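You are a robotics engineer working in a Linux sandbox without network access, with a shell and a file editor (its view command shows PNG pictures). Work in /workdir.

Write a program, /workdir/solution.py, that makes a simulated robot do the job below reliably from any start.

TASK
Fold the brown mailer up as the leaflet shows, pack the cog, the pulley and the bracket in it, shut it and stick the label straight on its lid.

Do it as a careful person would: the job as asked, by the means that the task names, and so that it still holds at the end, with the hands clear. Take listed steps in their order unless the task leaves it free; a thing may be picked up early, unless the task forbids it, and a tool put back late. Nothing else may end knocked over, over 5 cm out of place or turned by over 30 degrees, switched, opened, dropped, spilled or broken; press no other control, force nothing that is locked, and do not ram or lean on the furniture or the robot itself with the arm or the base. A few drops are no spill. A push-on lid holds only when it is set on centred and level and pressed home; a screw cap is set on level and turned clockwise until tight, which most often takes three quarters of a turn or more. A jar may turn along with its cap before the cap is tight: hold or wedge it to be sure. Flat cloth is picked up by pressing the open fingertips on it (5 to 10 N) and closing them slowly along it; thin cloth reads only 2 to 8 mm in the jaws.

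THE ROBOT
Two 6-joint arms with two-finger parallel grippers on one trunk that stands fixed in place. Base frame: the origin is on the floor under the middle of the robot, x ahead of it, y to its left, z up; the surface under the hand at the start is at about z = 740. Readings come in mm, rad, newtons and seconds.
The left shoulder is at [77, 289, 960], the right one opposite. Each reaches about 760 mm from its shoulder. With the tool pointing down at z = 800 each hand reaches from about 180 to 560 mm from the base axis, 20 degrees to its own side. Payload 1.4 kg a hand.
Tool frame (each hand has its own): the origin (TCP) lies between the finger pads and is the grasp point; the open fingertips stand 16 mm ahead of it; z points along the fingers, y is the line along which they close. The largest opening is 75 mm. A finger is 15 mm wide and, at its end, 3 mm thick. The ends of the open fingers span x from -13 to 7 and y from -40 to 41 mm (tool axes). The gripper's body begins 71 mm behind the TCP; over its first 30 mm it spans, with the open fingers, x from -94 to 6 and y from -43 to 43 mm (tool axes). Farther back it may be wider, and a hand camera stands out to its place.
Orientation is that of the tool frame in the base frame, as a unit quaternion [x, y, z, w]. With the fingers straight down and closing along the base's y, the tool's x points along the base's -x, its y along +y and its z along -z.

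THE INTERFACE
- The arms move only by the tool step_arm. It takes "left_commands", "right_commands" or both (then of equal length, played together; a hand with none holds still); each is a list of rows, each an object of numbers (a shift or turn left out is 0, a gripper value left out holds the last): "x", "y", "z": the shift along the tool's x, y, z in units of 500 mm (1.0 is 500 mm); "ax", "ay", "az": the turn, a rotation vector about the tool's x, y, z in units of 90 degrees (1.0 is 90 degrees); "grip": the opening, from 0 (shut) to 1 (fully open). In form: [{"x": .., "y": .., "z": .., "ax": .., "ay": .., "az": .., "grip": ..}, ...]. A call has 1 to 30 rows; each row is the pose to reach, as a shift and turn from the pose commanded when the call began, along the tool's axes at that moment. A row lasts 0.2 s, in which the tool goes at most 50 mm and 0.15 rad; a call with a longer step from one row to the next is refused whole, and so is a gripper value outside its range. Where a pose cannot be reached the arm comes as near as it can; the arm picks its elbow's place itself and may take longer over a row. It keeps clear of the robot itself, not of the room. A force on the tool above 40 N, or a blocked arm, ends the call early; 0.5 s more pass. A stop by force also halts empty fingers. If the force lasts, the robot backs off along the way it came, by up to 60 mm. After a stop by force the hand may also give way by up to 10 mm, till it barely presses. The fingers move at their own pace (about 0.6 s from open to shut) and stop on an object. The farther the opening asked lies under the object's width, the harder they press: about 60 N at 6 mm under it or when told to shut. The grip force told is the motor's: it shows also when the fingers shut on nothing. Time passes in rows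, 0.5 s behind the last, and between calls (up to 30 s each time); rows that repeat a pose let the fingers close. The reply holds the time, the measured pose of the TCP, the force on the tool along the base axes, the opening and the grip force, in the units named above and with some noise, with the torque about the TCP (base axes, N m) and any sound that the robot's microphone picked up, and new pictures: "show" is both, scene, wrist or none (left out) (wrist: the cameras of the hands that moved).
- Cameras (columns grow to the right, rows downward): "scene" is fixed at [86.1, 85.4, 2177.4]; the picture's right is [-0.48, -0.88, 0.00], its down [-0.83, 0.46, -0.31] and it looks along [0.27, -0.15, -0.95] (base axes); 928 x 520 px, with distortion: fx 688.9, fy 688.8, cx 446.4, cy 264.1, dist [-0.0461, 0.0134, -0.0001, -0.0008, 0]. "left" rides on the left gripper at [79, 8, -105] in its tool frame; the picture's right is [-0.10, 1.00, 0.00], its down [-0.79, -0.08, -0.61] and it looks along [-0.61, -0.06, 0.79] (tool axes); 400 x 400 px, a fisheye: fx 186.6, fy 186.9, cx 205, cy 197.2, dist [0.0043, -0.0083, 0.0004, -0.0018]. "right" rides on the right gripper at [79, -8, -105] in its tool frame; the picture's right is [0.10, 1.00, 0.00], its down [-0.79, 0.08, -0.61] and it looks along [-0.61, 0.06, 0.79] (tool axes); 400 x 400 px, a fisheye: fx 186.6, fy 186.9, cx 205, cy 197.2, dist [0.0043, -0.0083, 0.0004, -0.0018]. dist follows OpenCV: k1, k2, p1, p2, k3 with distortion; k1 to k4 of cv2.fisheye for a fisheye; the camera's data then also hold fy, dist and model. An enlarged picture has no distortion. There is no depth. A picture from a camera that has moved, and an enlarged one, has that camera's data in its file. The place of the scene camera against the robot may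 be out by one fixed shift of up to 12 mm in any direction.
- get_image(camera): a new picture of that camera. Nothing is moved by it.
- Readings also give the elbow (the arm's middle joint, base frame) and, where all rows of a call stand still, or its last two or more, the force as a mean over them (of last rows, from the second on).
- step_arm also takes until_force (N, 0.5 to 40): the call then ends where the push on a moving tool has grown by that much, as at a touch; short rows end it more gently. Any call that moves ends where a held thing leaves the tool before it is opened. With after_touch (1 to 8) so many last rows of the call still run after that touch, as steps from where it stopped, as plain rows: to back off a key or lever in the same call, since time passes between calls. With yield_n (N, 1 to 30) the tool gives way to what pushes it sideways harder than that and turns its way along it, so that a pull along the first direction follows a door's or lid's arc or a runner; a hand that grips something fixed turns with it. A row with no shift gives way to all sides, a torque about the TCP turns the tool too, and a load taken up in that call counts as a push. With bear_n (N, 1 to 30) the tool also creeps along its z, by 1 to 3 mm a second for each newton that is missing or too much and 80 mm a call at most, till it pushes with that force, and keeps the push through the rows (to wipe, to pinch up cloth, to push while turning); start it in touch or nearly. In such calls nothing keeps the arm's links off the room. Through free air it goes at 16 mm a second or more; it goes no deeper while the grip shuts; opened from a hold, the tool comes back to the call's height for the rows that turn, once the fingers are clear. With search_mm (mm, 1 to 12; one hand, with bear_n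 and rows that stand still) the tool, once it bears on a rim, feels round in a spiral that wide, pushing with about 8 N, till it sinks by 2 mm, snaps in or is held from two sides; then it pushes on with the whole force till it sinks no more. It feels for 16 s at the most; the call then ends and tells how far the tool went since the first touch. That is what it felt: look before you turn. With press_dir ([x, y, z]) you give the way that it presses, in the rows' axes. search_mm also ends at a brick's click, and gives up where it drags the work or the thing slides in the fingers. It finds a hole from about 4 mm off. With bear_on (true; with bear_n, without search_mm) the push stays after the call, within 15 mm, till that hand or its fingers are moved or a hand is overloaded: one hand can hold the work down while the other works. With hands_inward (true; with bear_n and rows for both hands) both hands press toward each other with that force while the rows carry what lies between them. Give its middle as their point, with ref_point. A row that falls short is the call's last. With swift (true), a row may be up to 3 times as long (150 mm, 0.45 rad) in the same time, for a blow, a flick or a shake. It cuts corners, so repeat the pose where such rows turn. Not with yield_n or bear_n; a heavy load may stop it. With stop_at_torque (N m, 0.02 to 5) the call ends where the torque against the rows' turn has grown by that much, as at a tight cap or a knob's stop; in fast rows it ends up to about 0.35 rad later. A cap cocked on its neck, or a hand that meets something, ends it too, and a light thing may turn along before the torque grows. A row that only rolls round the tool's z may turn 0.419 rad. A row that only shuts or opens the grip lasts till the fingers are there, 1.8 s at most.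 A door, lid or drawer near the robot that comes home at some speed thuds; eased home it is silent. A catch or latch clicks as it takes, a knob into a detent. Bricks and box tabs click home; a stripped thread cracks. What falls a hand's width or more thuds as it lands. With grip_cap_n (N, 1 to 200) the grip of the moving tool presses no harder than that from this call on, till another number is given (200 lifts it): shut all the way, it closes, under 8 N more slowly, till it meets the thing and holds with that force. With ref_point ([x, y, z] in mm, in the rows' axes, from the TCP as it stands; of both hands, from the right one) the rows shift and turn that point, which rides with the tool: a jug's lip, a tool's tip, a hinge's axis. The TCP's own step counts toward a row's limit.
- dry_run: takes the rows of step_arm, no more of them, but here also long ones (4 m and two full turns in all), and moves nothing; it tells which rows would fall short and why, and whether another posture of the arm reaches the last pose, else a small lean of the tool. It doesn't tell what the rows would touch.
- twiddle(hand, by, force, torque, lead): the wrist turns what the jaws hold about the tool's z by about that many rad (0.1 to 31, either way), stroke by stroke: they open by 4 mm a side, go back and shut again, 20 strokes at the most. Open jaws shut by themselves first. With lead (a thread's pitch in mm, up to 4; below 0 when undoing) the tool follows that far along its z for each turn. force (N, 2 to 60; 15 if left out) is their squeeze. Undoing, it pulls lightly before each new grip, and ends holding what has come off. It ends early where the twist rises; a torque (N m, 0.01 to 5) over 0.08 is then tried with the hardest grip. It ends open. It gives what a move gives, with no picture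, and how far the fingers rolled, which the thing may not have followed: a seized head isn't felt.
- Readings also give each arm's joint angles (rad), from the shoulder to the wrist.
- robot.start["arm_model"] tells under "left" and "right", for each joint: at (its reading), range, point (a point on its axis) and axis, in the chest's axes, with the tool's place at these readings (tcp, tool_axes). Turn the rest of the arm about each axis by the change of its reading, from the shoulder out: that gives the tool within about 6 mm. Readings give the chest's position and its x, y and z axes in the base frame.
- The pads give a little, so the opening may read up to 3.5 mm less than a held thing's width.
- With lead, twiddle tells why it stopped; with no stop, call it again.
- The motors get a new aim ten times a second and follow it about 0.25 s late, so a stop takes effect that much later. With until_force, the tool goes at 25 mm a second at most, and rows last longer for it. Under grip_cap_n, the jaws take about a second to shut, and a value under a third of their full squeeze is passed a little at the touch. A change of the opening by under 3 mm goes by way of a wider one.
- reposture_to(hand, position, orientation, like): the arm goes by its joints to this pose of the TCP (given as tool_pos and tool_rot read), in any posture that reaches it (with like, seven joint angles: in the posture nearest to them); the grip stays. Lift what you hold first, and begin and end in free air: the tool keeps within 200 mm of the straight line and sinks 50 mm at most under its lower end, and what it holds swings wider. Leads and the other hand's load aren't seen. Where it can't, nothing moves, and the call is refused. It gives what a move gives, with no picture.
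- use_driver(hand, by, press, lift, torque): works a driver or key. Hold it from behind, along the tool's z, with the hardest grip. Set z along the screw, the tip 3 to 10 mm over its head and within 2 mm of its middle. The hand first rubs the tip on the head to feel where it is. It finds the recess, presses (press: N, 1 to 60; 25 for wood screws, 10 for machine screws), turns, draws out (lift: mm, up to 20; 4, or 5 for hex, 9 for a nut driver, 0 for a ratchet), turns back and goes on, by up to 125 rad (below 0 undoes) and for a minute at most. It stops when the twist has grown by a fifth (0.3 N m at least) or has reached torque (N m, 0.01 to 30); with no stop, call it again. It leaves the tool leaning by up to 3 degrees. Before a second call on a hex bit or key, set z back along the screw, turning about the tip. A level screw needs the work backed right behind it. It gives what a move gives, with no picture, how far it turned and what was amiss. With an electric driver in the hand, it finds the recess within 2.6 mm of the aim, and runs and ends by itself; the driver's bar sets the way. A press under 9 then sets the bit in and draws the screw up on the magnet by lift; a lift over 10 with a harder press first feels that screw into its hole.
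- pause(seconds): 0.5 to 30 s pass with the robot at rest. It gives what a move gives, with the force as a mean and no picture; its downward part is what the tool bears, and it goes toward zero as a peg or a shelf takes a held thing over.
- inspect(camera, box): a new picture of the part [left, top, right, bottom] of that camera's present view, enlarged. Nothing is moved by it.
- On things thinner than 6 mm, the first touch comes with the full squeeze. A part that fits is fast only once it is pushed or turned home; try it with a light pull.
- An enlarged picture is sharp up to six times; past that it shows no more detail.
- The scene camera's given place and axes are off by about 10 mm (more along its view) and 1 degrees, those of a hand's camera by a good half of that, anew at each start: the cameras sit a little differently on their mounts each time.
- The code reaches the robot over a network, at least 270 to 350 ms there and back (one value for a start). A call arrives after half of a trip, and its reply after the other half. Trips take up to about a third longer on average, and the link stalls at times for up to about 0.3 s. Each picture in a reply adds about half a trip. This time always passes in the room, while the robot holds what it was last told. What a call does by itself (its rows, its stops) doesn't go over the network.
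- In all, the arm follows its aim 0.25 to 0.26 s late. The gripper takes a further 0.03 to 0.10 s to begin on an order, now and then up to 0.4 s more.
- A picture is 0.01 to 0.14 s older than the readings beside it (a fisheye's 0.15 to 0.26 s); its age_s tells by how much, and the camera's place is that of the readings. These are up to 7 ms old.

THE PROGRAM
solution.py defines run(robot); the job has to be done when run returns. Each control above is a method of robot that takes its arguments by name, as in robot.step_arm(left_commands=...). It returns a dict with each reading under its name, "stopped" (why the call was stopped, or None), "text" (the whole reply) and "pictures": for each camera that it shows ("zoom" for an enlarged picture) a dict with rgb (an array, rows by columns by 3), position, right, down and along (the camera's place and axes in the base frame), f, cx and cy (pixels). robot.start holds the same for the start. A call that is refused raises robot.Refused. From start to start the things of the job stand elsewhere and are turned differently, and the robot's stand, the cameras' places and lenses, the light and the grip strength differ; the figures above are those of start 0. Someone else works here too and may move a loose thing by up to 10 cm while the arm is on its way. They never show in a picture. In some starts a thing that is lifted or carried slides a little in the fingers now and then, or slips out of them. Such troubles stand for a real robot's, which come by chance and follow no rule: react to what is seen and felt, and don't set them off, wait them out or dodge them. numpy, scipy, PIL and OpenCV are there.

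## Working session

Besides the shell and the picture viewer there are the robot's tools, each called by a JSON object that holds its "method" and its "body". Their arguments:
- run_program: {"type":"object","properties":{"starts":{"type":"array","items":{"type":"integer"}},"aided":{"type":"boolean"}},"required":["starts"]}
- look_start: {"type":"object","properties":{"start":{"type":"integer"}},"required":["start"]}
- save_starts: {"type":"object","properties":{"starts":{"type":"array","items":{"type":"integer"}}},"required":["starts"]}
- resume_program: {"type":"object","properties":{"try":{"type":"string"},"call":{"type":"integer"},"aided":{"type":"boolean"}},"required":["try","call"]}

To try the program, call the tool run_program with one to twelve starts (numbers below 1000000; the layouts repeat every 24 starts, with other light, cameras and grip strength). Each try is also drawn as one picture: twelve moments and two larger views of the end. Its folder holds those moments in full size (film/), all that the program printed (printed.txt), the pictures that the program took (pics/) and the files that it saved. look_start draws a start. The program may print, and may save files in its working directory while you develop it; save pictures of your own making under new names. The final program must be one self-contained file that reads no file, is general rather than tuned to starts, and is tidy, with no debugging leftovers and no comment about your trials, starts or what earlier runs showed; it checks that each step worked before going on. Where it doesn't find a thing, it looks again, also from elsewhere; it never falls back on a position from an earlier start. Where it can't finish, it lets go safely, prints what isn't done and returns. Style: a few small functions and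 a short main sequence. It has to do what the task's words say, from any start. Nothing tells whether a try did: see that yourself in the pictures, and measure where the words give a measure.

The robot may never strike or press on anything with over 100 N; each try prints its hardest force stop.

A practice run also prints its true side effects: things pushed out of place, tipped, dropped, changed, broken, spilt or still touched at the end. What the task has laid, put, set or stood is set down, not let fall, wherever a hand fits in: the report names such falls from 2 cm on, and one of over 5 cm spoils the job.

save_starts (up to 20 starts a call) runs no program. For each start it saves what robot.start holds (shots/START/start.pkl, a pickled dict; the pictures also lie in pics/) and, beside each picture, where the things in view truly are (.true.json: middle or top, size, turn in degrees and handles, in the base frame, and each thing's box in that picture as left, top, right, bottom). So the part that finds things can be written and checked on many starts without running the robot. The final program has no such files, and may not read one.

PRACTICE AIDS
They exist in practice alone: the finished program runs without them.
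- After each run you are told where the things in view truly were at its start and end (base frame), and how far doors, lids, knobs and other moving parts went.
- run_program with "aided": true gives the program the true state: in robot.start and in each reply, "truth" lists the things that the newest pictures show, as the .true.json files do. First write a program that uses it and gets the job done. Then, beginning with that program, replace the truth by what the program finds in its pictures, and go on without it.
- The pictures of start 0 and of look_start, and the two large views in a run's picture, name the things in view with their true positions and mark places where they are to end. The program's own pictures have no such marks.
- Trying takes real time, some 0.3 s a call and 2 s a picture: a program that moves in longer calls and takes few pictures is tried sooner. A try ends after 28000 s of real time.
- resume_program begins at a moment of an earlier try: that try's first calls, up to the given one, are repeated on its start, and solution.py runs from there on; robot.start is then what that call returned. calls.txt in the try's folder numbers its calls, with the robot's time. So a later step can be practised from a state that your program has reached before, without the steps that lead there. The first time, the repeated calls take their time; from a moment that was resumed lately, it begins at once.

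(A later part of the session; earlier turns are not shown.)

```bash
cd /workdir; ls; ls dev; wc -l dev/*.py; cat solution.py; cat dev/lab.py
```

```text
dev
dev_c6
dev_c8a
dry.sh
e_front.py
feas.py
last.sh
lay.py
lk.py
mont.sh
ov.py
pics
runs
shots
solution.py
start0
t1.py
t10.py
t11.py
t12.py
t13.py
t14.py
t15.py
t16.py
t17.py
t18.py
t19.py
t2.py
t20.py
t21.py
t22.py
t23.py
t24.py
t25.py
t26.py
t27.py
t28.py
t29.py
t3.py
t30.py
t31.py
t32.py
t33.py
t34.py
t35.py
t36.py
t37.py
t4.py
t5.py
t6.py
t7.py
t8.py
t9.py
tile.py
v
__pycache__
arm.py
box.py
cal14.pkl
cal23.pkl
calib.py
cam.py
dbg.py
design.py
dry.py
exp.py
fold.py
kin.py
lab.py
label.py
low.pkl
main.py
parts.py
shape.py
shut.py
sights14.pkl
sights23.pkl
steps.py
steps_old1.py
table.py
   222 dev/arm.py
   100 dev/box.py
   119 dev/calib.py
   184 dev/cam.py
    61 dev/dbg.py
    48 dev/design.py
    37 dev/dry.py
   114 dev/exp.py
   145 dev/fold.py
   140 dev/kin.py
    61 dev/lab.py
   120 dev/label.py
   135 dev/main.py
   200 dev/parts.py
    53 dev/shape.py
    91 dev/shut.py
   279 dev/steps.py
   169 dev/steps_old1.py
    78 dev/table.py
  2356 total
import sys; sys.path.insert(0,'/workdir/dev')
from lab import *
def x(box,job):
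    box.folds.update(front=88,back=89,lid=0,tuck=0);packing(box,job)
PHASES[10]=x;x.__name__='packing'
run=resume('084_start3','left_lock',last='labelling',peek=('flaps','shutting'))
from shape import *
from main import *
from exp import body_gap,table_gap,both_gaps,offset
import traceback,time
def fmt(a):
    if isinstance(a,(float,np.floating)): return f'{a:.2f}'.rstrip('0').rstrip('.') if abs(a)<10 else f'{a:.0f}'
    if isinstance(a,(tuple,list,np.ndarray)): return '('+' '.join(fmt(round(x,1) if isinstance(x,float) else x) for x in a)+')'
    return str(a)
ab=lambda k:''.join(w[0] for w in k.split()).upper() if ' ' in k else k
class Box(Mailer):
    G=np.eye(4);PEEK=False
    def expect(s,**k): pass
    def fine(s,side): pass
    def peek(s,tag,hand=None,c=(0,0,0),part=(0,0,0),**k):
        if not s.PEEK: return
        s.rig.scene_view(apply(s.pose,vec(*c)+130*np.array([(-1,-1,0),(1,1,0),(-1,1,0),(1,-1,0)])))
        if not hand: return s.S.log(' .',tag,s.S.changes())
        I=np.diag([-hand.side,1,1,1])@inverse(s.pose);f=lambda v:' '.join(f'{x:.0f}' for x in v);o=vec(*part)*(1,-hand.side,1)
        s.S.log(' .',tag,f(apply(I@hand.goal,o)),'|',f(apply(I@hand.pose,o)),'| F',f(I[:3,:3]@hand.force),'|',hand.opening,s.S.changes())
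    def look(s,**k):
        import inspect
        who=inspect.stack()[1].function;prior=(s.pose,dict(s.folds),k)
        try: super().look(**k)
        finally:
            e='';T=None
            if any(t['name']=='brown mailer' for t in s.S.truth):
                T=s.G@true_box(s.S.truth,False);d=xyyaw(inverse(T)@s.pose);tf=true_folds(s.S.truth)
                e=('ERR '+fmt(d) if np.abs(d).max()>1.6 else '')+''.join(f' !{ab(n)}{s.folds[n]-v:+.0f}' for n,v in tf.items() if abs(s.folds[n]-v)>(5 if n in('front','back','lid') else 12))
            s.S.log(who,s.S.changes() if T is not None else fmt(xyyaw(s.pose))+' '+' '.join(f'{ab(n)}={v:.0f}' for n,v in s.folds.items() if abs(v-prior[1][n])>2.5),e,fmt(s.seen) if s.seen<.75 else '')
            v=s.rig.last;rgb=v.rgb;v.rgb=cv2.imencode('.png',np.uint8(rgb))[1];pickle.dump((who,v,prior,T,dict(s.S.folds),s.pose,s.folds),open(f'look{s.S.n}.pkl','wb'));v.rgb=rgb
class SpyRig(Rig):
    def scene_view(s,p=None):
        s.last=super().scene_view(p);return s.last
def runner(first='survey',last='labelling',state=None,peek=(),extra=None):
    def run(robot):
        n0=int(re.findall(r'state(\d+)',state)[0]) if state else 0
        S=Spy(robot,n0)
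        if state:
            box,job,S.folds=pickle.load(open(state,'rb'));box.rig.robot=S;S.changes()
        else: box,job=Box(SpyRig(S),None),{}
        box.S=S
        def tell(*a):
            if a[0]=='G':
                if S.truth: box.G=a[1]@inverse(true_box(S.truth));S.log('G',fmt(xyyaw(a[1])-xyyaw(true_box(S.truth))))
            elif a[0]=='found':
                t=[t for t in S.truth if t['name']==a[1]];d=wrap(xyyaw(inverse(box.G)@a[2])-[*t[0]['centre'][:2],t[0]['yaw']])[:2+(a[1] in('bracket','label'))] if t else xyyaw(a[2])
                if np.abs(d).max()>3 or a[3]<.65: S.log('found',a[1],fmt(d),fmt(a[3]))
            else: S.log(*map(fmt,a))
        NOTES[0]=tell;names=[p.__name__ for p in PHASES];t0=time.time()
        try:
            for p in ([extra] if extra else PHASES[names.index(first):names.index(last)+1]):
                box.PEEK=p.__name__ in peek;S.stops=0;p(box,job)
                box.S=box.rig.robot=box.rig.last=None;pickle.dump((box,job,S.folds),open(f'state{S.n}_{p.__name__}.pkl','wb'));box.S=box.rig.robot=S
                S.log('==',p.__name__,f'{time.time()-t0:.0f}s')
        except Exception:
            S.log('FAIL',' '.join(re.sub(r'File ".*/(\w+).py", line (\d+), in',r'\1:\2',l.strip()) for l in traceback.format_exc().split('\n')[2:] if not l.startswith('    '))[-500:])
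    return run
def resume(run,after,last=None,**k):
    import glob
    names=[p.__name__ for p in PHASES];first=names[min(names.index(after)+1,len(names)-1)]
    return runner(first,last or first,glob.glob(f'/workdir/runs/{run}/state*_{after}.pkl')[0],**k)
```

```bash
cd /workdir/dev; cat kin.py box.py cam.py arm.py
```

```text
import cv2
import numpy as np
from scipy.spatial.transform import Rotation as Rot

# ---------------------------------------------------------------- geometry
HANDS = ('left', 'right')
SIDE = {'left': 1.0, 'right': -1.0}
EX, EY, EZ = np.eye(3)
TABLE = 740.0
TIP = np.array([0.0, 0.0, 16.0])            # middle of the shut fingertips, tool frame


NOTES = [print]  #D
def note(*a): NOTES[0](*a)  #D
def vec(*v):
    return np.array(v, float)


def unit(v):
    v = np.asarray(v, float)
    return v / np.linalg.norm(v, axis=-1, keepdims=True)


def rotation(rotvec):
    return cv2.Rodrigues(np.asarray(rotvec, float))[0]


def rotvec(R):
    half = vec(R[2, 1] - R[1, 2], R[0, 2] - R[2, 0], R[1, 0] - R[0, 1]) / 2
    sin, cos = np.linalg.norm(half), (np.trace(R) - 1) / 2
    return half * np.arctan2(sin, cos) / max(sin, 1e-30) if cos > -0.99 else Rot.from_matrix(R).as_rotvec()


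def turn(axis, degrees):
    return rotation(np.asarray(axis, float) * np.radians(degrees))


def frame(R=np.eye(3), p=(0, 0, 0)):
    T = np.eye(4)
    T[:3, :3], T[:3, 3] = R, p
    return T


def shift(*p):
    return frame(p=p)


def planar(x, y, yaw, z=0.0):
    return frame(turn(EZ, yaw), (x, y, z))


def table_pose(x, y, yaw=0.0):
    return planar(x, y, yaw, TABLE)


def yaw_of(T):
    return np.degrees(np.arctan2(T[1, 0], T[0, 0]))


def inverse(T):
    return frame(T[:3, :3].T, -T[:3, :3].T @ T[:3, 3])


def apply(T, points):
    return np.asarray(points, float) @ T[:3, :3].T + T[:3, 3]


def about(point, axis, degrees):
    R = turn(axis, degrees)
    return frame(R, point - R @ point)


def nudge(six):
    return frame(rotation(six[3:6]), six[:3])


def blend(A, B, t):
    R = A[:3, :3] @ rotation(t * rotvec(A[:3, :3].T @ B[:3, :3]))
    return frame(R, A[:3, 3] + t * (B[:3, 3] - A[:3, 3]))


def aim(z, x):
    """Tool axes with the fingers along z and the camera side as near to x as can be."""
    z = unit(z)
    x = unit(np.asarray(x, float) - z * np.dot(x, z))
    return np.column_stack([x, np.cross(z, x), z])


def wrap(degrees, period=360.0):
    return (degrees + period / 2) % period - period / 2


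# ---------------------------------------------------------------- arm kinematics
Q_REST = vec(0, 0, np.pi / 2, np.pi / 2, np.pi / 2, 0)
Q_LOW = vec(-2.583, -1.536, 0.42, -1.536, 0.035, -2.059)
Q_HIGH = vec(3.019, 2.059, 3.054, 1.536, 3.107, 2.059)


def chain(hand, q):
    """Frames of the six links and of the fingertips at joint angles q."""
    s = SIDE[hand]
    y = 300 * s
    joints = (((60, y, 919), -s * EZ), ((80, y, 960), EY), ((80, y, 1224), EY),
              ((325, y, 1284), EY), ((325, y, 1210), s * EX), ((325, y, 1175), s * EZ))
    T, points, axes = np.eye(4), [], []
    for (p, axis), angle in zip(joints, np.degrees(q - Q_REST)):
        points.append(apply(T, p))
        axes.append(T[:3, :3] @ axis)
        T = T @ about(vec(*p), axis, angle)
    tips = T @ frame(np.diag([-1.0, 1, -1]), (281, y, 1043.7 - TIP[2]))
    return np.array(points), np.array(axes), tips


def jacobian(points, axes, p):
    return np.vstack([np.cross(axes, p - points).T, axes.T])


def solve_arm(hand, T, q=None, room=0.03):
    """Joint angles that put the fingertips at T, and their margin (rad) to the ends of their ranges.
    Where a joint would run out of room the hand leans instead, and the lean is taken off the margin."""
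    if q is None:
        d = T[:3, 3] - 170 * T[:3, 2] - 44 * T[:3, 0] - vec(60, 300 * SIDE[hand], 0)
        q = vec(-SIDE[hand] * np.arctan2(d[1], d[0]), 0.6, 1.6, 0.8, np.pi / 2, 0)
        q[5] = -SIDE[hand] * rotvec(chain(hand, q)[2][:3, :3].T @ aim(chain(hand, q)[2][:3, 2], T[:3, 0]))[2]
    scale, low, high = vec(30, 30, 30, 1, 1, 1), Q_LOW + room, Q_HIGH - room
    for _ in range(40):
        q = np.clip(q, low, high)
        points, axes, now = chain(hand, q)
        error = np.r_[T[:3, 3] - now[:3, 3], rotvec(T[:3, :3] @ now[:3, :3].T)] / scale
        J = jacobian(points, axes, now[:3, 3]) / scale[:, None]
        for _ in range(3):
            step = np.linalg.solve(J.T @ J + (1e-3 + 0.3 * np.linalg.norm(error)) * np.eye(6), J.T @ error)
            at_end = np.where(step < 0, q <= low, q >= high) * np.abs(step)
            if not at_end.any():
                break
            J[:, at_end.argmax()] = 0
        if np.abs(step).max() < 1e-4:
            break
        q = q + step / max(1.0, np.abs(step).max() / 0.4)
    return q, min((q - Q_LOW).min(), (Q_HIGH - q).min()) - np.linalg.norm(error)
from kin import *
import cv2
from scipy.optimize import least_squares

# ---------------------------------------------------------------- the mailer
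# Box frame: origin on the table under the middle of the floor panel, x to the right wall, y to the lid.
CARD = 2.8
HALF_LENGTH, HALF_DEPTH, WALL = 93.2, 51.5, 68.0
EAR_FOLD, WING_FOLD, LID_FOLD, TUCK_FOLD = 89.9, 82.2, 119.5, 219.3


def mirrored(points, sx, sy):
    points = np.array(points, float) * (sx, sy)
    return points if sx * sy > 0 else points[::-1]


def both_halves(right_half):
    return np.vstack([right_half, mirrored(right_half, -1, 1)])


def cut_panels():
    """Each panel of the flat blank: its parent, a point on its crease, the crease's axis and its outline."""
    ear = [(89.9, 54.4), (133, 54.4), (136.8, 58), (136.8, 100.9), (112.5, 115.3), (89.9, 116.9)]
    wing = [(82.2, 121.6), (91.4, 122.7), (101.2, 126.1), (111.2, 132.1), (120.9, 140), (130.5, 150.5),
            (140.4, 163.6), (140.4, 190.8), (82.2, 212.1)]
    notch = [(0, -108.2), (6, -109.3), (9.6, -113), (10.9, -119.3)]
    panels = {
        'floor': (None, None, None, both_halves([(HALF_LENGTH, -HALF_DEPTH), (HALF_LENGTH, HALF_DEPTH)])),
        'front': ('floor', (0, -HALF_DEPTH), -EX, both_halves(notch + [(90.5, -119.3), (90.5, -HALF_DEPTH)])[:-1]),
        'back': ('floor', (0, HALF_DEPTH), EX, both_halves([(90.5, HALF_DEPTH), (90.5, LID_FOLD)])),
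        'lid': ('back', (0, LID_FOLD), EX, both_halves([(WING_FOLD, LID_FOLD), (WING_FOLD, TUCK_FOLD)])),
        'tuck': ('lid', (0, TUCK_FOLD), EX, both_halves(
            [(77, TUCK_FOLD), (77, 256.6), (75.4, 266), (69.8, 274.6), (61.4, 280.2), (51.6, 282.1)])),
    }
    for s, side in ((-1, 'left'), (1, 'right')):
        def add(name, parent, fold, outline, sy=1):
            panels[f'{side} {name}'] = (parent, (s * fold, 0), -s * EY, mirrored(outline, s, sy))
        add('front ear', 'front', EAR_FOLD, ear, -1)
        add('back ear', 'back', EAR_FOLD, ear)
        add('outer', 'floor', HALF_LENGTH, [(93.2, -52.7), (161.3, -52.7), (161.3, 52.7), (93.2, 52.7)])
        add('top', f'{side} outer', 161.3, [(161.3, -49), (168.1, -48.7), (168.1, 48.7), (161.3, 49)])
        add('inner', f'{side} top', 168.1, [(168.1, -48.7), (232.5, -45.6), (232.5, -9.7), (235.4, -8.4),
                                            (235.4, 8.4), (232.5, 9.7), (232.5, 45.6), (168.1, 48.7)])
        add('wing', 'lid', WING_FOLD, wing)
    return panels


PANELS = cut_panels()


def panel_frames(folds):
    """Where each panel's flat coordinates go, in the box frame, with the creases at these angles."""
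    frames = {'floor': np.eye(4)}
    for name, (parent, point, axis, _) in list(PANELS.items())[1:]:
        frames[name] = frames[parent] @ about(vec(*point, CARD / 2), axis, folds.get(name, 0.0))
    return frames


def paint(polygons, shape):
    mask = np.zeros(shape, np.uint8)
    for polygon in polygons:
        cv2.fillPoly(mask, [np.int32(np.clip(polygon, -1e4, 1e4) * 16)], 1, shift=4)
    return mask


PANEL_MAP = np.max([(i + 1) * paint([2 * panel[3] + 600], (1200, 1200)) for i, panel in enumerate(PANELS.values())], 0)


def panel_at(points):
    """The number of the panel at each point of the flat blank, or -1 beside it."""
    cells = np.clip(np.rint(2 * points + 600), 0, 1199).astype(int)
    return PANEL_MAP[cells[:, 1], cells[:, 0]].astype(int) - 1


def rim(outline, step):
    """Points spread along a counter-clockwise outline, and their outward normals."""
    points, normals = [], []
    for a, b in zip(outline, np.roll(outline, -1, 0)):
        n = int(np.linalg.norm(b - a) / step)
        for t in (np.arange(n) + 0.5) / max(n, 1):
            points.append(a + t * (b - a))
            normals.append(unit((b[1] - a[1], a[0] - b[0])))
    return np.reshape(points, (-1, 2)), np.reshape(normals, (-1, 2))


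def raised(points, z=0.0):
    return np.column_stack([points, np.full(len(points), z)])


RIMS = {name: [raised(points) for points in rim(panel[3], 5)] for name, panel in PANELS.items()}


def faces_of(folds):
    """Both faces of every panel, as polygons in the box frame."""
    return [apply(T, raised(PANELS[name][3], z)) for name, T in panel_frames(folds).items() for z in (0, CARD)]


def surroundings(pose, folds, margin=60):
    corners = apply(pose, np.vstack(faces_of(folds)))
    return np.vstack([corners + margin * way for way in (EX, -EX, EY, -EY)])
from box import *

# ---------------------------------------------------------------- pictures
class View:
    """A picture with its lens and the pose of its camera."""

    def __init__(self, picture, pose=None):
        self.rgb = picture['rgb'].astype(np.float32)
        self.focal = vec(picture['f'], picture.get('fy', picture['f']))
        self.centre = vec(picture['cx'], picture['cy'])
        self.dist = np.asarray(picture.get('dist', np.zeros(5)), float)
        self.fisheye = picture.get('model') == 'fisheye'
        axes = np.column_stack([picture[k] for k in ('right', 'down', 'along')])
        self.pose = frame(Rot.from_matrix(axes).as_matrix(), picture['position']) if pose is None else pose

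    def project(self, points):
        p = apply(inverse(self.pose), points)
        k = self.dist
        if self.fisheye:
            r = np.hypot(p[..., 0], p[..., 1]) + 1e-9
            a = np.arctan2(r, p[..., 2])
            a2 = np.minimum(a * a, 1.8)
            xy = p[..., :2] * (a * (1 + a2 * (k[0] + a2 * (k[1] + a2 * (k[2] + a2 * k[3])))) / r)[..., None]
        else:
            x, y = p[..., 0] / p[..., 2], p[..., 1] / p[..., 2]
            r2 = np.minimum(x * x + y * y, 3.0)
            s = 1 + r2 * (k[0] + r2 * (k[1] + r2 * k[4]))
            xy = np.stack([x * s + 2 * k[2] * x * y + k[3] * (r2 + 2 * x * x),
                           y * s + k[2] * (r2 + 2 * y * y) + 2 * k[3] * x * y], -1)
        return xy * self.focal + self.centre

    def holds(self, pixels, margin=3):
        size = vec(*self.rgb.shape[1::-1])
        inside = np.all((pixels >= margin) & (pixels <= size - 1 - margin), -1)
        if self.fisheye:
            inside &= np.linalg.norm(pixels - self.centre, axis=-1) < size[0] / 2 - margin
        return inside

    def chroma(self, blur=0.8):
        log = np.log(cv2.GaussianBlur(self.rgb, (0, 0), blur) + 4)
        return log[..., :2] - log[..., 1:]


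def sample(image, pixels):
    return cv2.remap(image, np.float32(pixels), None, cv2.INTER_LINEAR, borderMode=cv2.BORDER_REPLICATE)


def across(view, points, along):
    """Pixels of points on an edge, and the picture's directions across it."""
    at = view.project(points)
    t = view.project(points + 0.5 * along) - at
    return at, unit(np.column_stack([t[:, 1], -t[:, 0]]) + 1e-9)


def step_along(score, at, normals, reach, width):
    """Where along each line a score map falls from high to low, and how clearly."""
    s = np.arange(-reach - width, reach + width + 0.01, 0.5)
    total = np.cumsum(sample(score, at[:, None] + normals[:, None] * s[None, :, None]), 1)
    w = int(2 * width)
    drop = (2 * total[:, w:-w] - total[:, :-2 * w] - total[:, 2 * w:]) / w
    return peak(drop, s[w:-w] + 0.25)


def peak(rows, s):
    i = np.clip(rows.argmax(1), 1, rows.shape[1] - 2)
    a, b, c = (rows[np.arange(len(rows)), i + d] for d in (-1, 0, 1))
    shift = np.clip(0.5 * (a - c) / np.minimum(a - 2 * b + c, -1e-9), -1, 1)
    return s[i] + shift * (s[1] - s[0]), np.where((b >= a) & (b >= c), b, 0.0)


def sharpest(view, at, normals, reach):
    """Where along each line the colour changes most, and by how much."""
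    s = np.arange(-reach - 1, reach + 1.01, 0.5)
    line = sample(view.rgb, at[:, None] + normals[:, None] * s[None, :, None])
    change = np.linalg.norm(line[:, 4:] - line[:, :-4], axis=2) / (np.linalg.norm(line.mean(1), axis=1)[:, None] + 20)
    return peak(change, s[2:-2])


class Chart:
    """A picture laid on a square patch of a plane."""

    def __init__(self, view, plane, radius, cell):
        self.plane, self.cell, self.middle = plane, cell, int(radius / cell)
        ticks = np.arange(-self.middle, self.middle + 1) * cell
        self.points = apply(plane, np.stack(np.meshgrid(ticks, ticks, 0), -1)[:, :, 0])
        self.pixels = view.project(self.points)
        self.seen = view.holds(self.pixels)
        self.eye = apply(inverse(plane), view.pose[:3, 3])

    def of(self, image):
        return sample(np.float32(image), self.pixels) * self.seen

    def cells(self, points):
        rays = apply(inverse(self.plane), points) - self.eye
        return (self.eye - rays * self.eye[2] / rays[..., 2:])[..., :2] / self.cell + self.middle

    def cover(self, faces, pose):
        return paint([self.cells(apply(pose, face)) for face in faces], self.seen.shape)

    def match(self, score, faces, pose, yaws, pull=0.0):
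        """Turn a body by one of these angles and shift it along the plane to where it covers the best score.
        Gives that pose and the mean score. Each mm and degree away from the given pose costs pull."""
        best = (-np.inf, pose)
        for yaw in yaws:
            turned = pose @ frame(turn(EZ, yaw))
            polygons = [self.cells(apply(turned, face)) for face in faces]
            corner = np.floor(np.vstack(polygons).min(0))
            stencil = paint([p - corner for p in polygons], np.int32(np.vstack(polygons).max(0) - corner + 2)[::-1])
            pad = max(stencil.shape) // 2
            means = cv2.matchTemplate(np.pad(score, pad), np.float32(stencil / stencil.sum()), cv2.TM_CCORR)
            shifts = (np.dstack(np.indices(means.shape)[::-1]) - pad - corner) * self.cell
            means = means - pull * (np.linalg.norm(shifts, axis=-1) + abs(yaw))
            if means.max() > best[0]:
                best = means.max(), frame(p=self.plane[:3, :2] @ shifts.reshape(-1, 2)[means.argmax()]) @ turned
        return best[::-1]


def card_map(view, pose):
    """1 where the picture shows card, -1 where it shows the table's wood, 0 elsewhere. Both are to be seen round pose."""
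    red, yellow = np.moveaxis(view.chroma(), -1, 0)
    hue, warmth, chart = red - 0.6 * yellow, red + yellow, Chart(view, pose, 280, 3)
    near = (chart.of(warmth) > 0.25) & (chart.of(view.rgb[..., 0]) > 70)
    if near.sum() < 200:
        return np.zeros_like(hue)
    hues = chart.of(hue)[near]
    card, wood = np.percentile(hues, (4, 90))
    for _ in range(4):
        card, wood = np.median(hues[hues < (card + wood) / 2]), np.median(hues[hues >= (card + wood) / 2])
    excess = (card + wood) / 2 - hue
    warm = (warmth > 0.62 * np.median(chart.of(warmth)[near])) & (np.abs(excess) < 0.2) & (view.rgb[..., 0] > 30)
    return np.float32(np.clip(excess / (0.3 * (wood - card)), -1, 1) * warm)


def outline_in(view, card, pose, folds, reach):
    """The mailer's outline against the table: for each point its panel, its place on the flat blank, the pixel where
    it shows within reach of where it should, and the direction across the edge there."""
    frames = [pose @ T for T in panel_frames(folds).values()]
    rims = [(i, points + z * EZ, outward) for i, (points, outward) in enumerate(RIMS.values()) for z in (0, CARD)]
    shown = [across(view, apply(frames[i], points), np.cross(EZ, outward) @ frames[i][:3, :3].T) for i, points, outward in rims]
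    polygons = [at for at, _ in shown] if view.fisheye else [view.project(apply(pose, face)) for face in faces_of(folds)]
    mask = np.float32(paint(polygons, card.shape))
    panels = np.concatenate([np.full(len(points), i) for i, points, _ in rims] * 2)
    points, at = np.vstack([points for _, points, _ in rims] * 2), np.vstack([at for at, _ in shown] * 2)
    normals = np.vstack([sign * n for sign in (1, -1) for _, n in shown])
    beyond = sample(mask, at[:, None] + normals[:, None] * np.linspace(1.7, reach + 4, 8)[None, :, None])
    offset, clear = step_along(card, at, normals, reach, max(3, reach // 2))
    found = at + normals * offset[:, None]
    if reach <= 4:
        offset, change = sharpest(view, found, normals, 1.5)
        found = found + normals * (offset * (change > 0))[:, None]
    good = (beyond.max(1) < 0.5) & (clear > 1.15) & view.holds(found, 6)
    return panels[good], points[good], found[good], normals[good]


def outline_errors(view, outline, pose, folds):
    panels, points, found, normals = outline
    frames = np.array(list(panel_frames(folds).values()))[panels]
    points = np.einsum('nij,nj->ni', frames[:, :3, :3], points) + frames[:, :3, 3]
    return np.sum((view.project(apply(pose, points)) - found) * normals, 1)


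def fit_outline(view, card, state, x, reaches):
    """Adjust x, which counts in standard deviations, till the mailer's state(x), its pose and folds, fits the picture.
    Also tells how many points of its outline then agree."""
    for reach in reaches:
        outline = outline_in(view, card, *state(x), reach)
        if not len(outline[0]):
            return x, 0
        def errors(x):
            e = outline_errors(view, outline, *state(x)) / (reach / 6)
            return np.r_[np.sign(e) * np.sqrt(np.log1p(e * e)), x]
        x = least_squares(errors, x, max_nfev=6).x
    return x, np.sum(np.abs(outline_errors(view, outline, *state(x))) < reach / 2.5)


def place_camera(view, blank):
    """Move the view's camera till the flat blank at this pose fits the picture. Tells how many points agree."""
    def state(x):
        return view.pose @ nudge(x * vec(12, 12, 12, .08, .08, .08)) @ inverse(view.pose) @ rough, {}
    card, chart = card_map(view, blank), Chart(view, blank, 380, 5)
    rough = chart.match(chart.of(card), faces_of({}), blank, range(-9, 10, 3))[0]
    x, agree = fit_outline(view, card, state, np.zeros(6), (24, 16, 12, 8, 6, 4, 3, 3))
    view.pose = blank @ inverse(state(x)[0]) @ view.pose
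    return agree
from cam import *
import re
from typing import NamedTuple

# ---------------------------------------------------------------- the arms
OPEN = 75.0
STIFFNESS = vec(80, 80, 80, 10, 10, 10)             # N m a radian
MOST_GIVE = 119.0                                   # mm; an arm farther from its command counts as blocked
FRICTION = vec(.004, .007, .004, .004, .004, .004)  # rad by which a joint trails its command
# Prior spread of an arm's errors: its base, joint zeros, sag under gravity, play, and the camera's mount.
ERROR_SPREAD = np.array([[4, 4, 4, .012, .015, .012], [.012, .012, .012, .04, .03, .03],
                         [0, .001, .001, .005, .005, 0], [0, 0, 0, .002, .002, 0], [6, 6, 8, .008, .008, .008]])


class Failed(Exception):
    """A step that could not be brought about."""


def gravity_torques(hand, q):
    points, axes, tips = chain(hand, q)
    centres = np.array([points[0], (points[1] + points[2]) / 2, (points[2] + points[3]) / 2, points[4], points[5],
                        apply(tips, (-44, 0, -85))])
    weights = vec(0, 1.47, 0.98, 0.47, 0.4, 0.75) * 9.81e-3
    arms = np.array([weights[j:] @ (centres[j:] - points[j]) for j in range(6)])
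    return arms[:, 0] * axes[:, 1] - arms[:, 1] * axes[:, 0]


def true_tips(hand, q, errors, load=None):
    """Where the fingertips really are when the motors read q."""
    load = gravity_torques(hand, q) if load is None else load
    foot = frame(p=(60, 300 * SIDE[hand], 900))
    bent = q + errors[1] + errors[2] * load + errors[3] * np.tanh(load / 0.1)
    return foot @ nudge(errors[0]) @ inverse(foot) @ chain(hand, bent)[2]


class Step(NamedTuple):
    """A point of a path: the fingertips' pose, the jaws' opening, the push (N, base axes), the part of the hand
    that pushes (fingertip frame) and a twist that goes with the push (N mm). None keeps the last."""
    pose: np.ndarray = None
    grip: float = None
    push: np.ndarray = None
    part: np.ndarray = None
    twist: np.ndarray = None


FREE = np.zeros(3)
SHUT = (Step(grip=0), Step(), Step())


class Hand:
    """One arm: its calibration, its last command and its last readings. Poses are those of the fingertips."""
    twist = FREE  #D

    def __init__(self, name, start):
        self.name, self.side = name, SIDE[name]
        self.errors = np.zeros_like(ERROR_SPREAD)
        self.friction = FRICTION
        self.read(start)
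        self.mount = inverse(self.reading) @ View(start['pictures'][name]).pose
        self.grip = self.opening
        self.anchor(self.q, True)

    def read(self, reply):
        def get(key):
            return reply[f'{self.name}_{key}']
        self.reading = frame(Rot.from_quat(get('tool_rot')).as_matrix(), get('tool_pos')) @ frame(p=TIP)
        self.q = solve_arm(self.name, self.reading, np.delete(get('joint angles'), 2), -1)[0]
        self.opening = get('opening')
        self.force = np.array(reply.get(f'{self.name}_mean force', get('ft_force')))

    def anchor(self, q, adrift=False):
        """Take these angles as the command. After a stop it is known only roughly: the hand is adrift."""
        self.goal_q = self.command_q = q
        self.push = self.part = self.twist = FREE
        self.lead, self.adrift = np.zeros(6), adrift

    @property
    def pose(self):
        return true_tips(self.name, self.q, self.errors)

    @property
    def goal(self):
        return true_tips(self.name, self.goal_q, self.errors)

    @property
    def camera(self):
        return self.pose @ self.mount @ nudge(self.errors[4])

    def joints(self, T, q=None):
        """The motor angles at which the fingertips really are at T, and their margin to the joints' ends."""
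        if q is None:
            q = solve_arm(self.name, T)[0]
        for _ in range(2):
            q, margin = solve_arm(self.name, chain(self.name, q)[2] @ inverse(true_tips(self.name, q, self.errors)) @ T, q)
        return q, margin

    def step(self, row=None):
        """The step that a planned row stands for, or the present command."""
        if row is None:
            return Step(self.goal, self.grip, self.push, self.part, self.twist)
        return Step(true_tips(self.name, row[:6], self.errors), row[6], *row[7:].reshape(3, 3))

    def is_free(self):
        return not self.push.any() and self.opening < self.grip + 1 and self.goal[2, 3] > TABLE + 90

    def margin(self, *poses):
        return min(self.joints(T)[1] for T in poses)

    def plan(self, path, speed):
        """One (motor angles, opening, push, part, twist) a row along a path of steps, at this speed (mm a second)."""
        rows, now, q = [], self.step(), self.goal_q
        for to in path:
            to = to if isinstance(to, Step) else Step(to)
            to = Step(*(a if b is None else b for a, b in zip(now if to.push is None else now._replace(part=FREE, twist=FREE), to)))
            now = now if now.push.any() else now._replace(part=to.part)
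            strain = np.linalg.norm(to.push - now.push)
            angle = np.linalg.norm(rotvec(now.pose[:3, :3].T @ to.pose[:3, :3])) + 0.025 * strain
            length = np.linalg.norm(to.pose[:3, 3] - now.pose[:3, 3]) + 2 * strain
            n = int(max(max(length, 80 * angle) / (0.2 * speed), angle / 0.1, abs(to.grip - now.grip) / min(25, 0.2 * speed))) + 1
            for t in np.arange(1, n + 1) / n:
                q, margin = self.joints(blend(now.pose, to.pose, t), q)
                if margin < -0.22:
                    raise Failed(f'the {self.name} arm cannot reach {np.round(to.pose[:3, 3])} {q.round(2)}')
                rows.append(np.hstack([q, *(a + t * (b - a) for a, b in zip(now[1:], to[1:]))]))
            now = to
        return rows

    def advance(self, row):
        """Take up a planned row. The command runs ahead of it by the joints' friction and by their give under the push."""
        q, self.grip, (self.push, self.part, self.twist) = row[:6], row[6], row[7:].reshape(3, 3)
        self.lead = np.clip(self.lead + 3 * (q - self.goal_q), -self.friction, self.friction)
        points, axes, tips = chain(self.name, q)
        give = np.r_[self.push, self.twist] @ jacobian(points, axes, apply(tips, self.part)) / 1000 / STIFFNESS
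        give /= max(1.0, np.linalg.norm(jacobian(points, axes, apply(tips, -TIP))[:3] @ give) / MOST_GIVE)
        self.goal_q, self.command_q = q, np.clip(q + self.lead + give, Q_LOW + 0.005, Q_HIGH - 0.005)

    def commands(self, rows):
        def tcp():
            return chain(self.name, self.command_q)[2] @ frame(p=-TIP)
        origin, commands = inverse(tcp()), []
        for row in rows:
            jaws = {} if row[6] == self.grip else {'grip': float(np.clip(row[6] / OPEN, 0, 1))}
            self.advance(row)
            T = origin @ tcp()
            values = [*T[:3, 3] / 500, *rotvec(T[:3, :3]) / (np.pi / 2)]
            commands.append(dict(zip(('x', 'y', 'z', 'ax', 'ay', 'az'), map(float, values)), **jaws))
        return commands


class Rig:
    """The robot with both hands and the scene camera, in the frame of the table."""

    def __init__(self, robot):
        self.robot = robot
        self.left, self.right = self.hands = [Hand(name, robot.start) for name in HANDS]
        self.scene = View(robot.start['pictures']['scene'])
        self.scene_error, self.clicks = np.eye(4), 0

    def take(self, reply):
        self.clicks += 'click' in reply['text']
        for hand in self.hands:
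            hand.read(reply)
        return reply

    def move(self, hand, *path, **options):
        return self.move_both({hand: path}, **options)

    def move_both(self, paths, speed=150, loose=True, **options):
        """Follow one path for each hand, all ending together. Tells whether they were followed to the end.
        Where the jaws are only loose round the work, losing touch with it is no reason to stop."""
        plans = {hand: hand.plan(path, speed) for hand, path in paths.items()}
        n = max(map(len, plans.values()))
        plans = {hand: [plan[((i + 1) * len(plan) - 1) // n] for i in range(n)] for hand, plan in plans.items()}
        first = jolts = 0
        while first < n:
            rows = {f'{hand.name}_commands': hand.commands(plan[first:first + 30]) for hand, plan in plans.items()}
            resting = {hand: hand.q for hand in self.hands if hand not in plans}
            reply = self.take(self.robot.step_arm(**rows, **options))
            if not reply['stopped'] and 'out of reach' not in reply['text']:
                first += 30
                continue
            first += int(re.search(r'row (\d+)', reply['stopped'] or reply['text'])[1])
            wanted = {hand: hand.step(plans[hand][first - 1] if hand in plans else None) for hand in self.hands}
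            for hand in self.hands:
                if reply['stopped'] or f'{hand.name} hand out of reach' in reply['text']:
                    hand.anchor(resting.get(hand, hand.q), True)
            jolts += 'left the tool' not in (reply['stopped'] or '')
            if not loose or not reply['stopped'] or jolts > 1:
                return False
            if not self.move_both({hand: [step] for hand, step in wanted.items()}, loose=False):
                return False
        for hand in plans:
            if hand.adrift and hand.is_free():
                self.jump(hand, hand.goal)
        return True

    def jump(self, hand, T):
        """Go through free air by the joints."""
        q = max(hand.joints(T, hand.goal_q), hand.joints(T), key=lambda way: round(way[1], 2))[0]
        tcp = chain(hand.name, q)[2] @ frame(p=-TIP)
        self.take(self.robot.reposture_to(hand=hand.name, position=tcp[:3, 3].tolist(),
                                          orientation=Rot.from_matrix(tcp[:3, :3]).as_quat().tolist(),
                                          like=np.insert(q, 2, 0).tolist()))
        hand.anchor(q)

    def wait(self, seconds=0.5):
        self.take(self.robot.pause(seconds=seconds))

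    def hand_view(self, hand):
        return View(self.robot.get_image(camera=hand.name)['pictures'][hand.name], hand.camera)

    def scene_view(self, points=None):
        """A picture from the scene camera, enlarged to these points if any are given."""
        if points is None:
            view = View(self.robot.get_image(camera='scene')['pictures']['scene'])
        else:
            pixels, size = self.scene.project(apply(inverse(self.scene_error), points)), vec(*self.scene.rgb.shape[1::-1])
            low = np.clip(pixels.min(0), 0, size - 30)
            box = [int(v) for v in (*low, *np.clip(pixels.max(0), low + 30, size))]
            view = View(self.robot.inspect(camera='scene', box=box)['pictures']['zoom'])
        view.pose = self.scene_error @ view.pose
        return view
```

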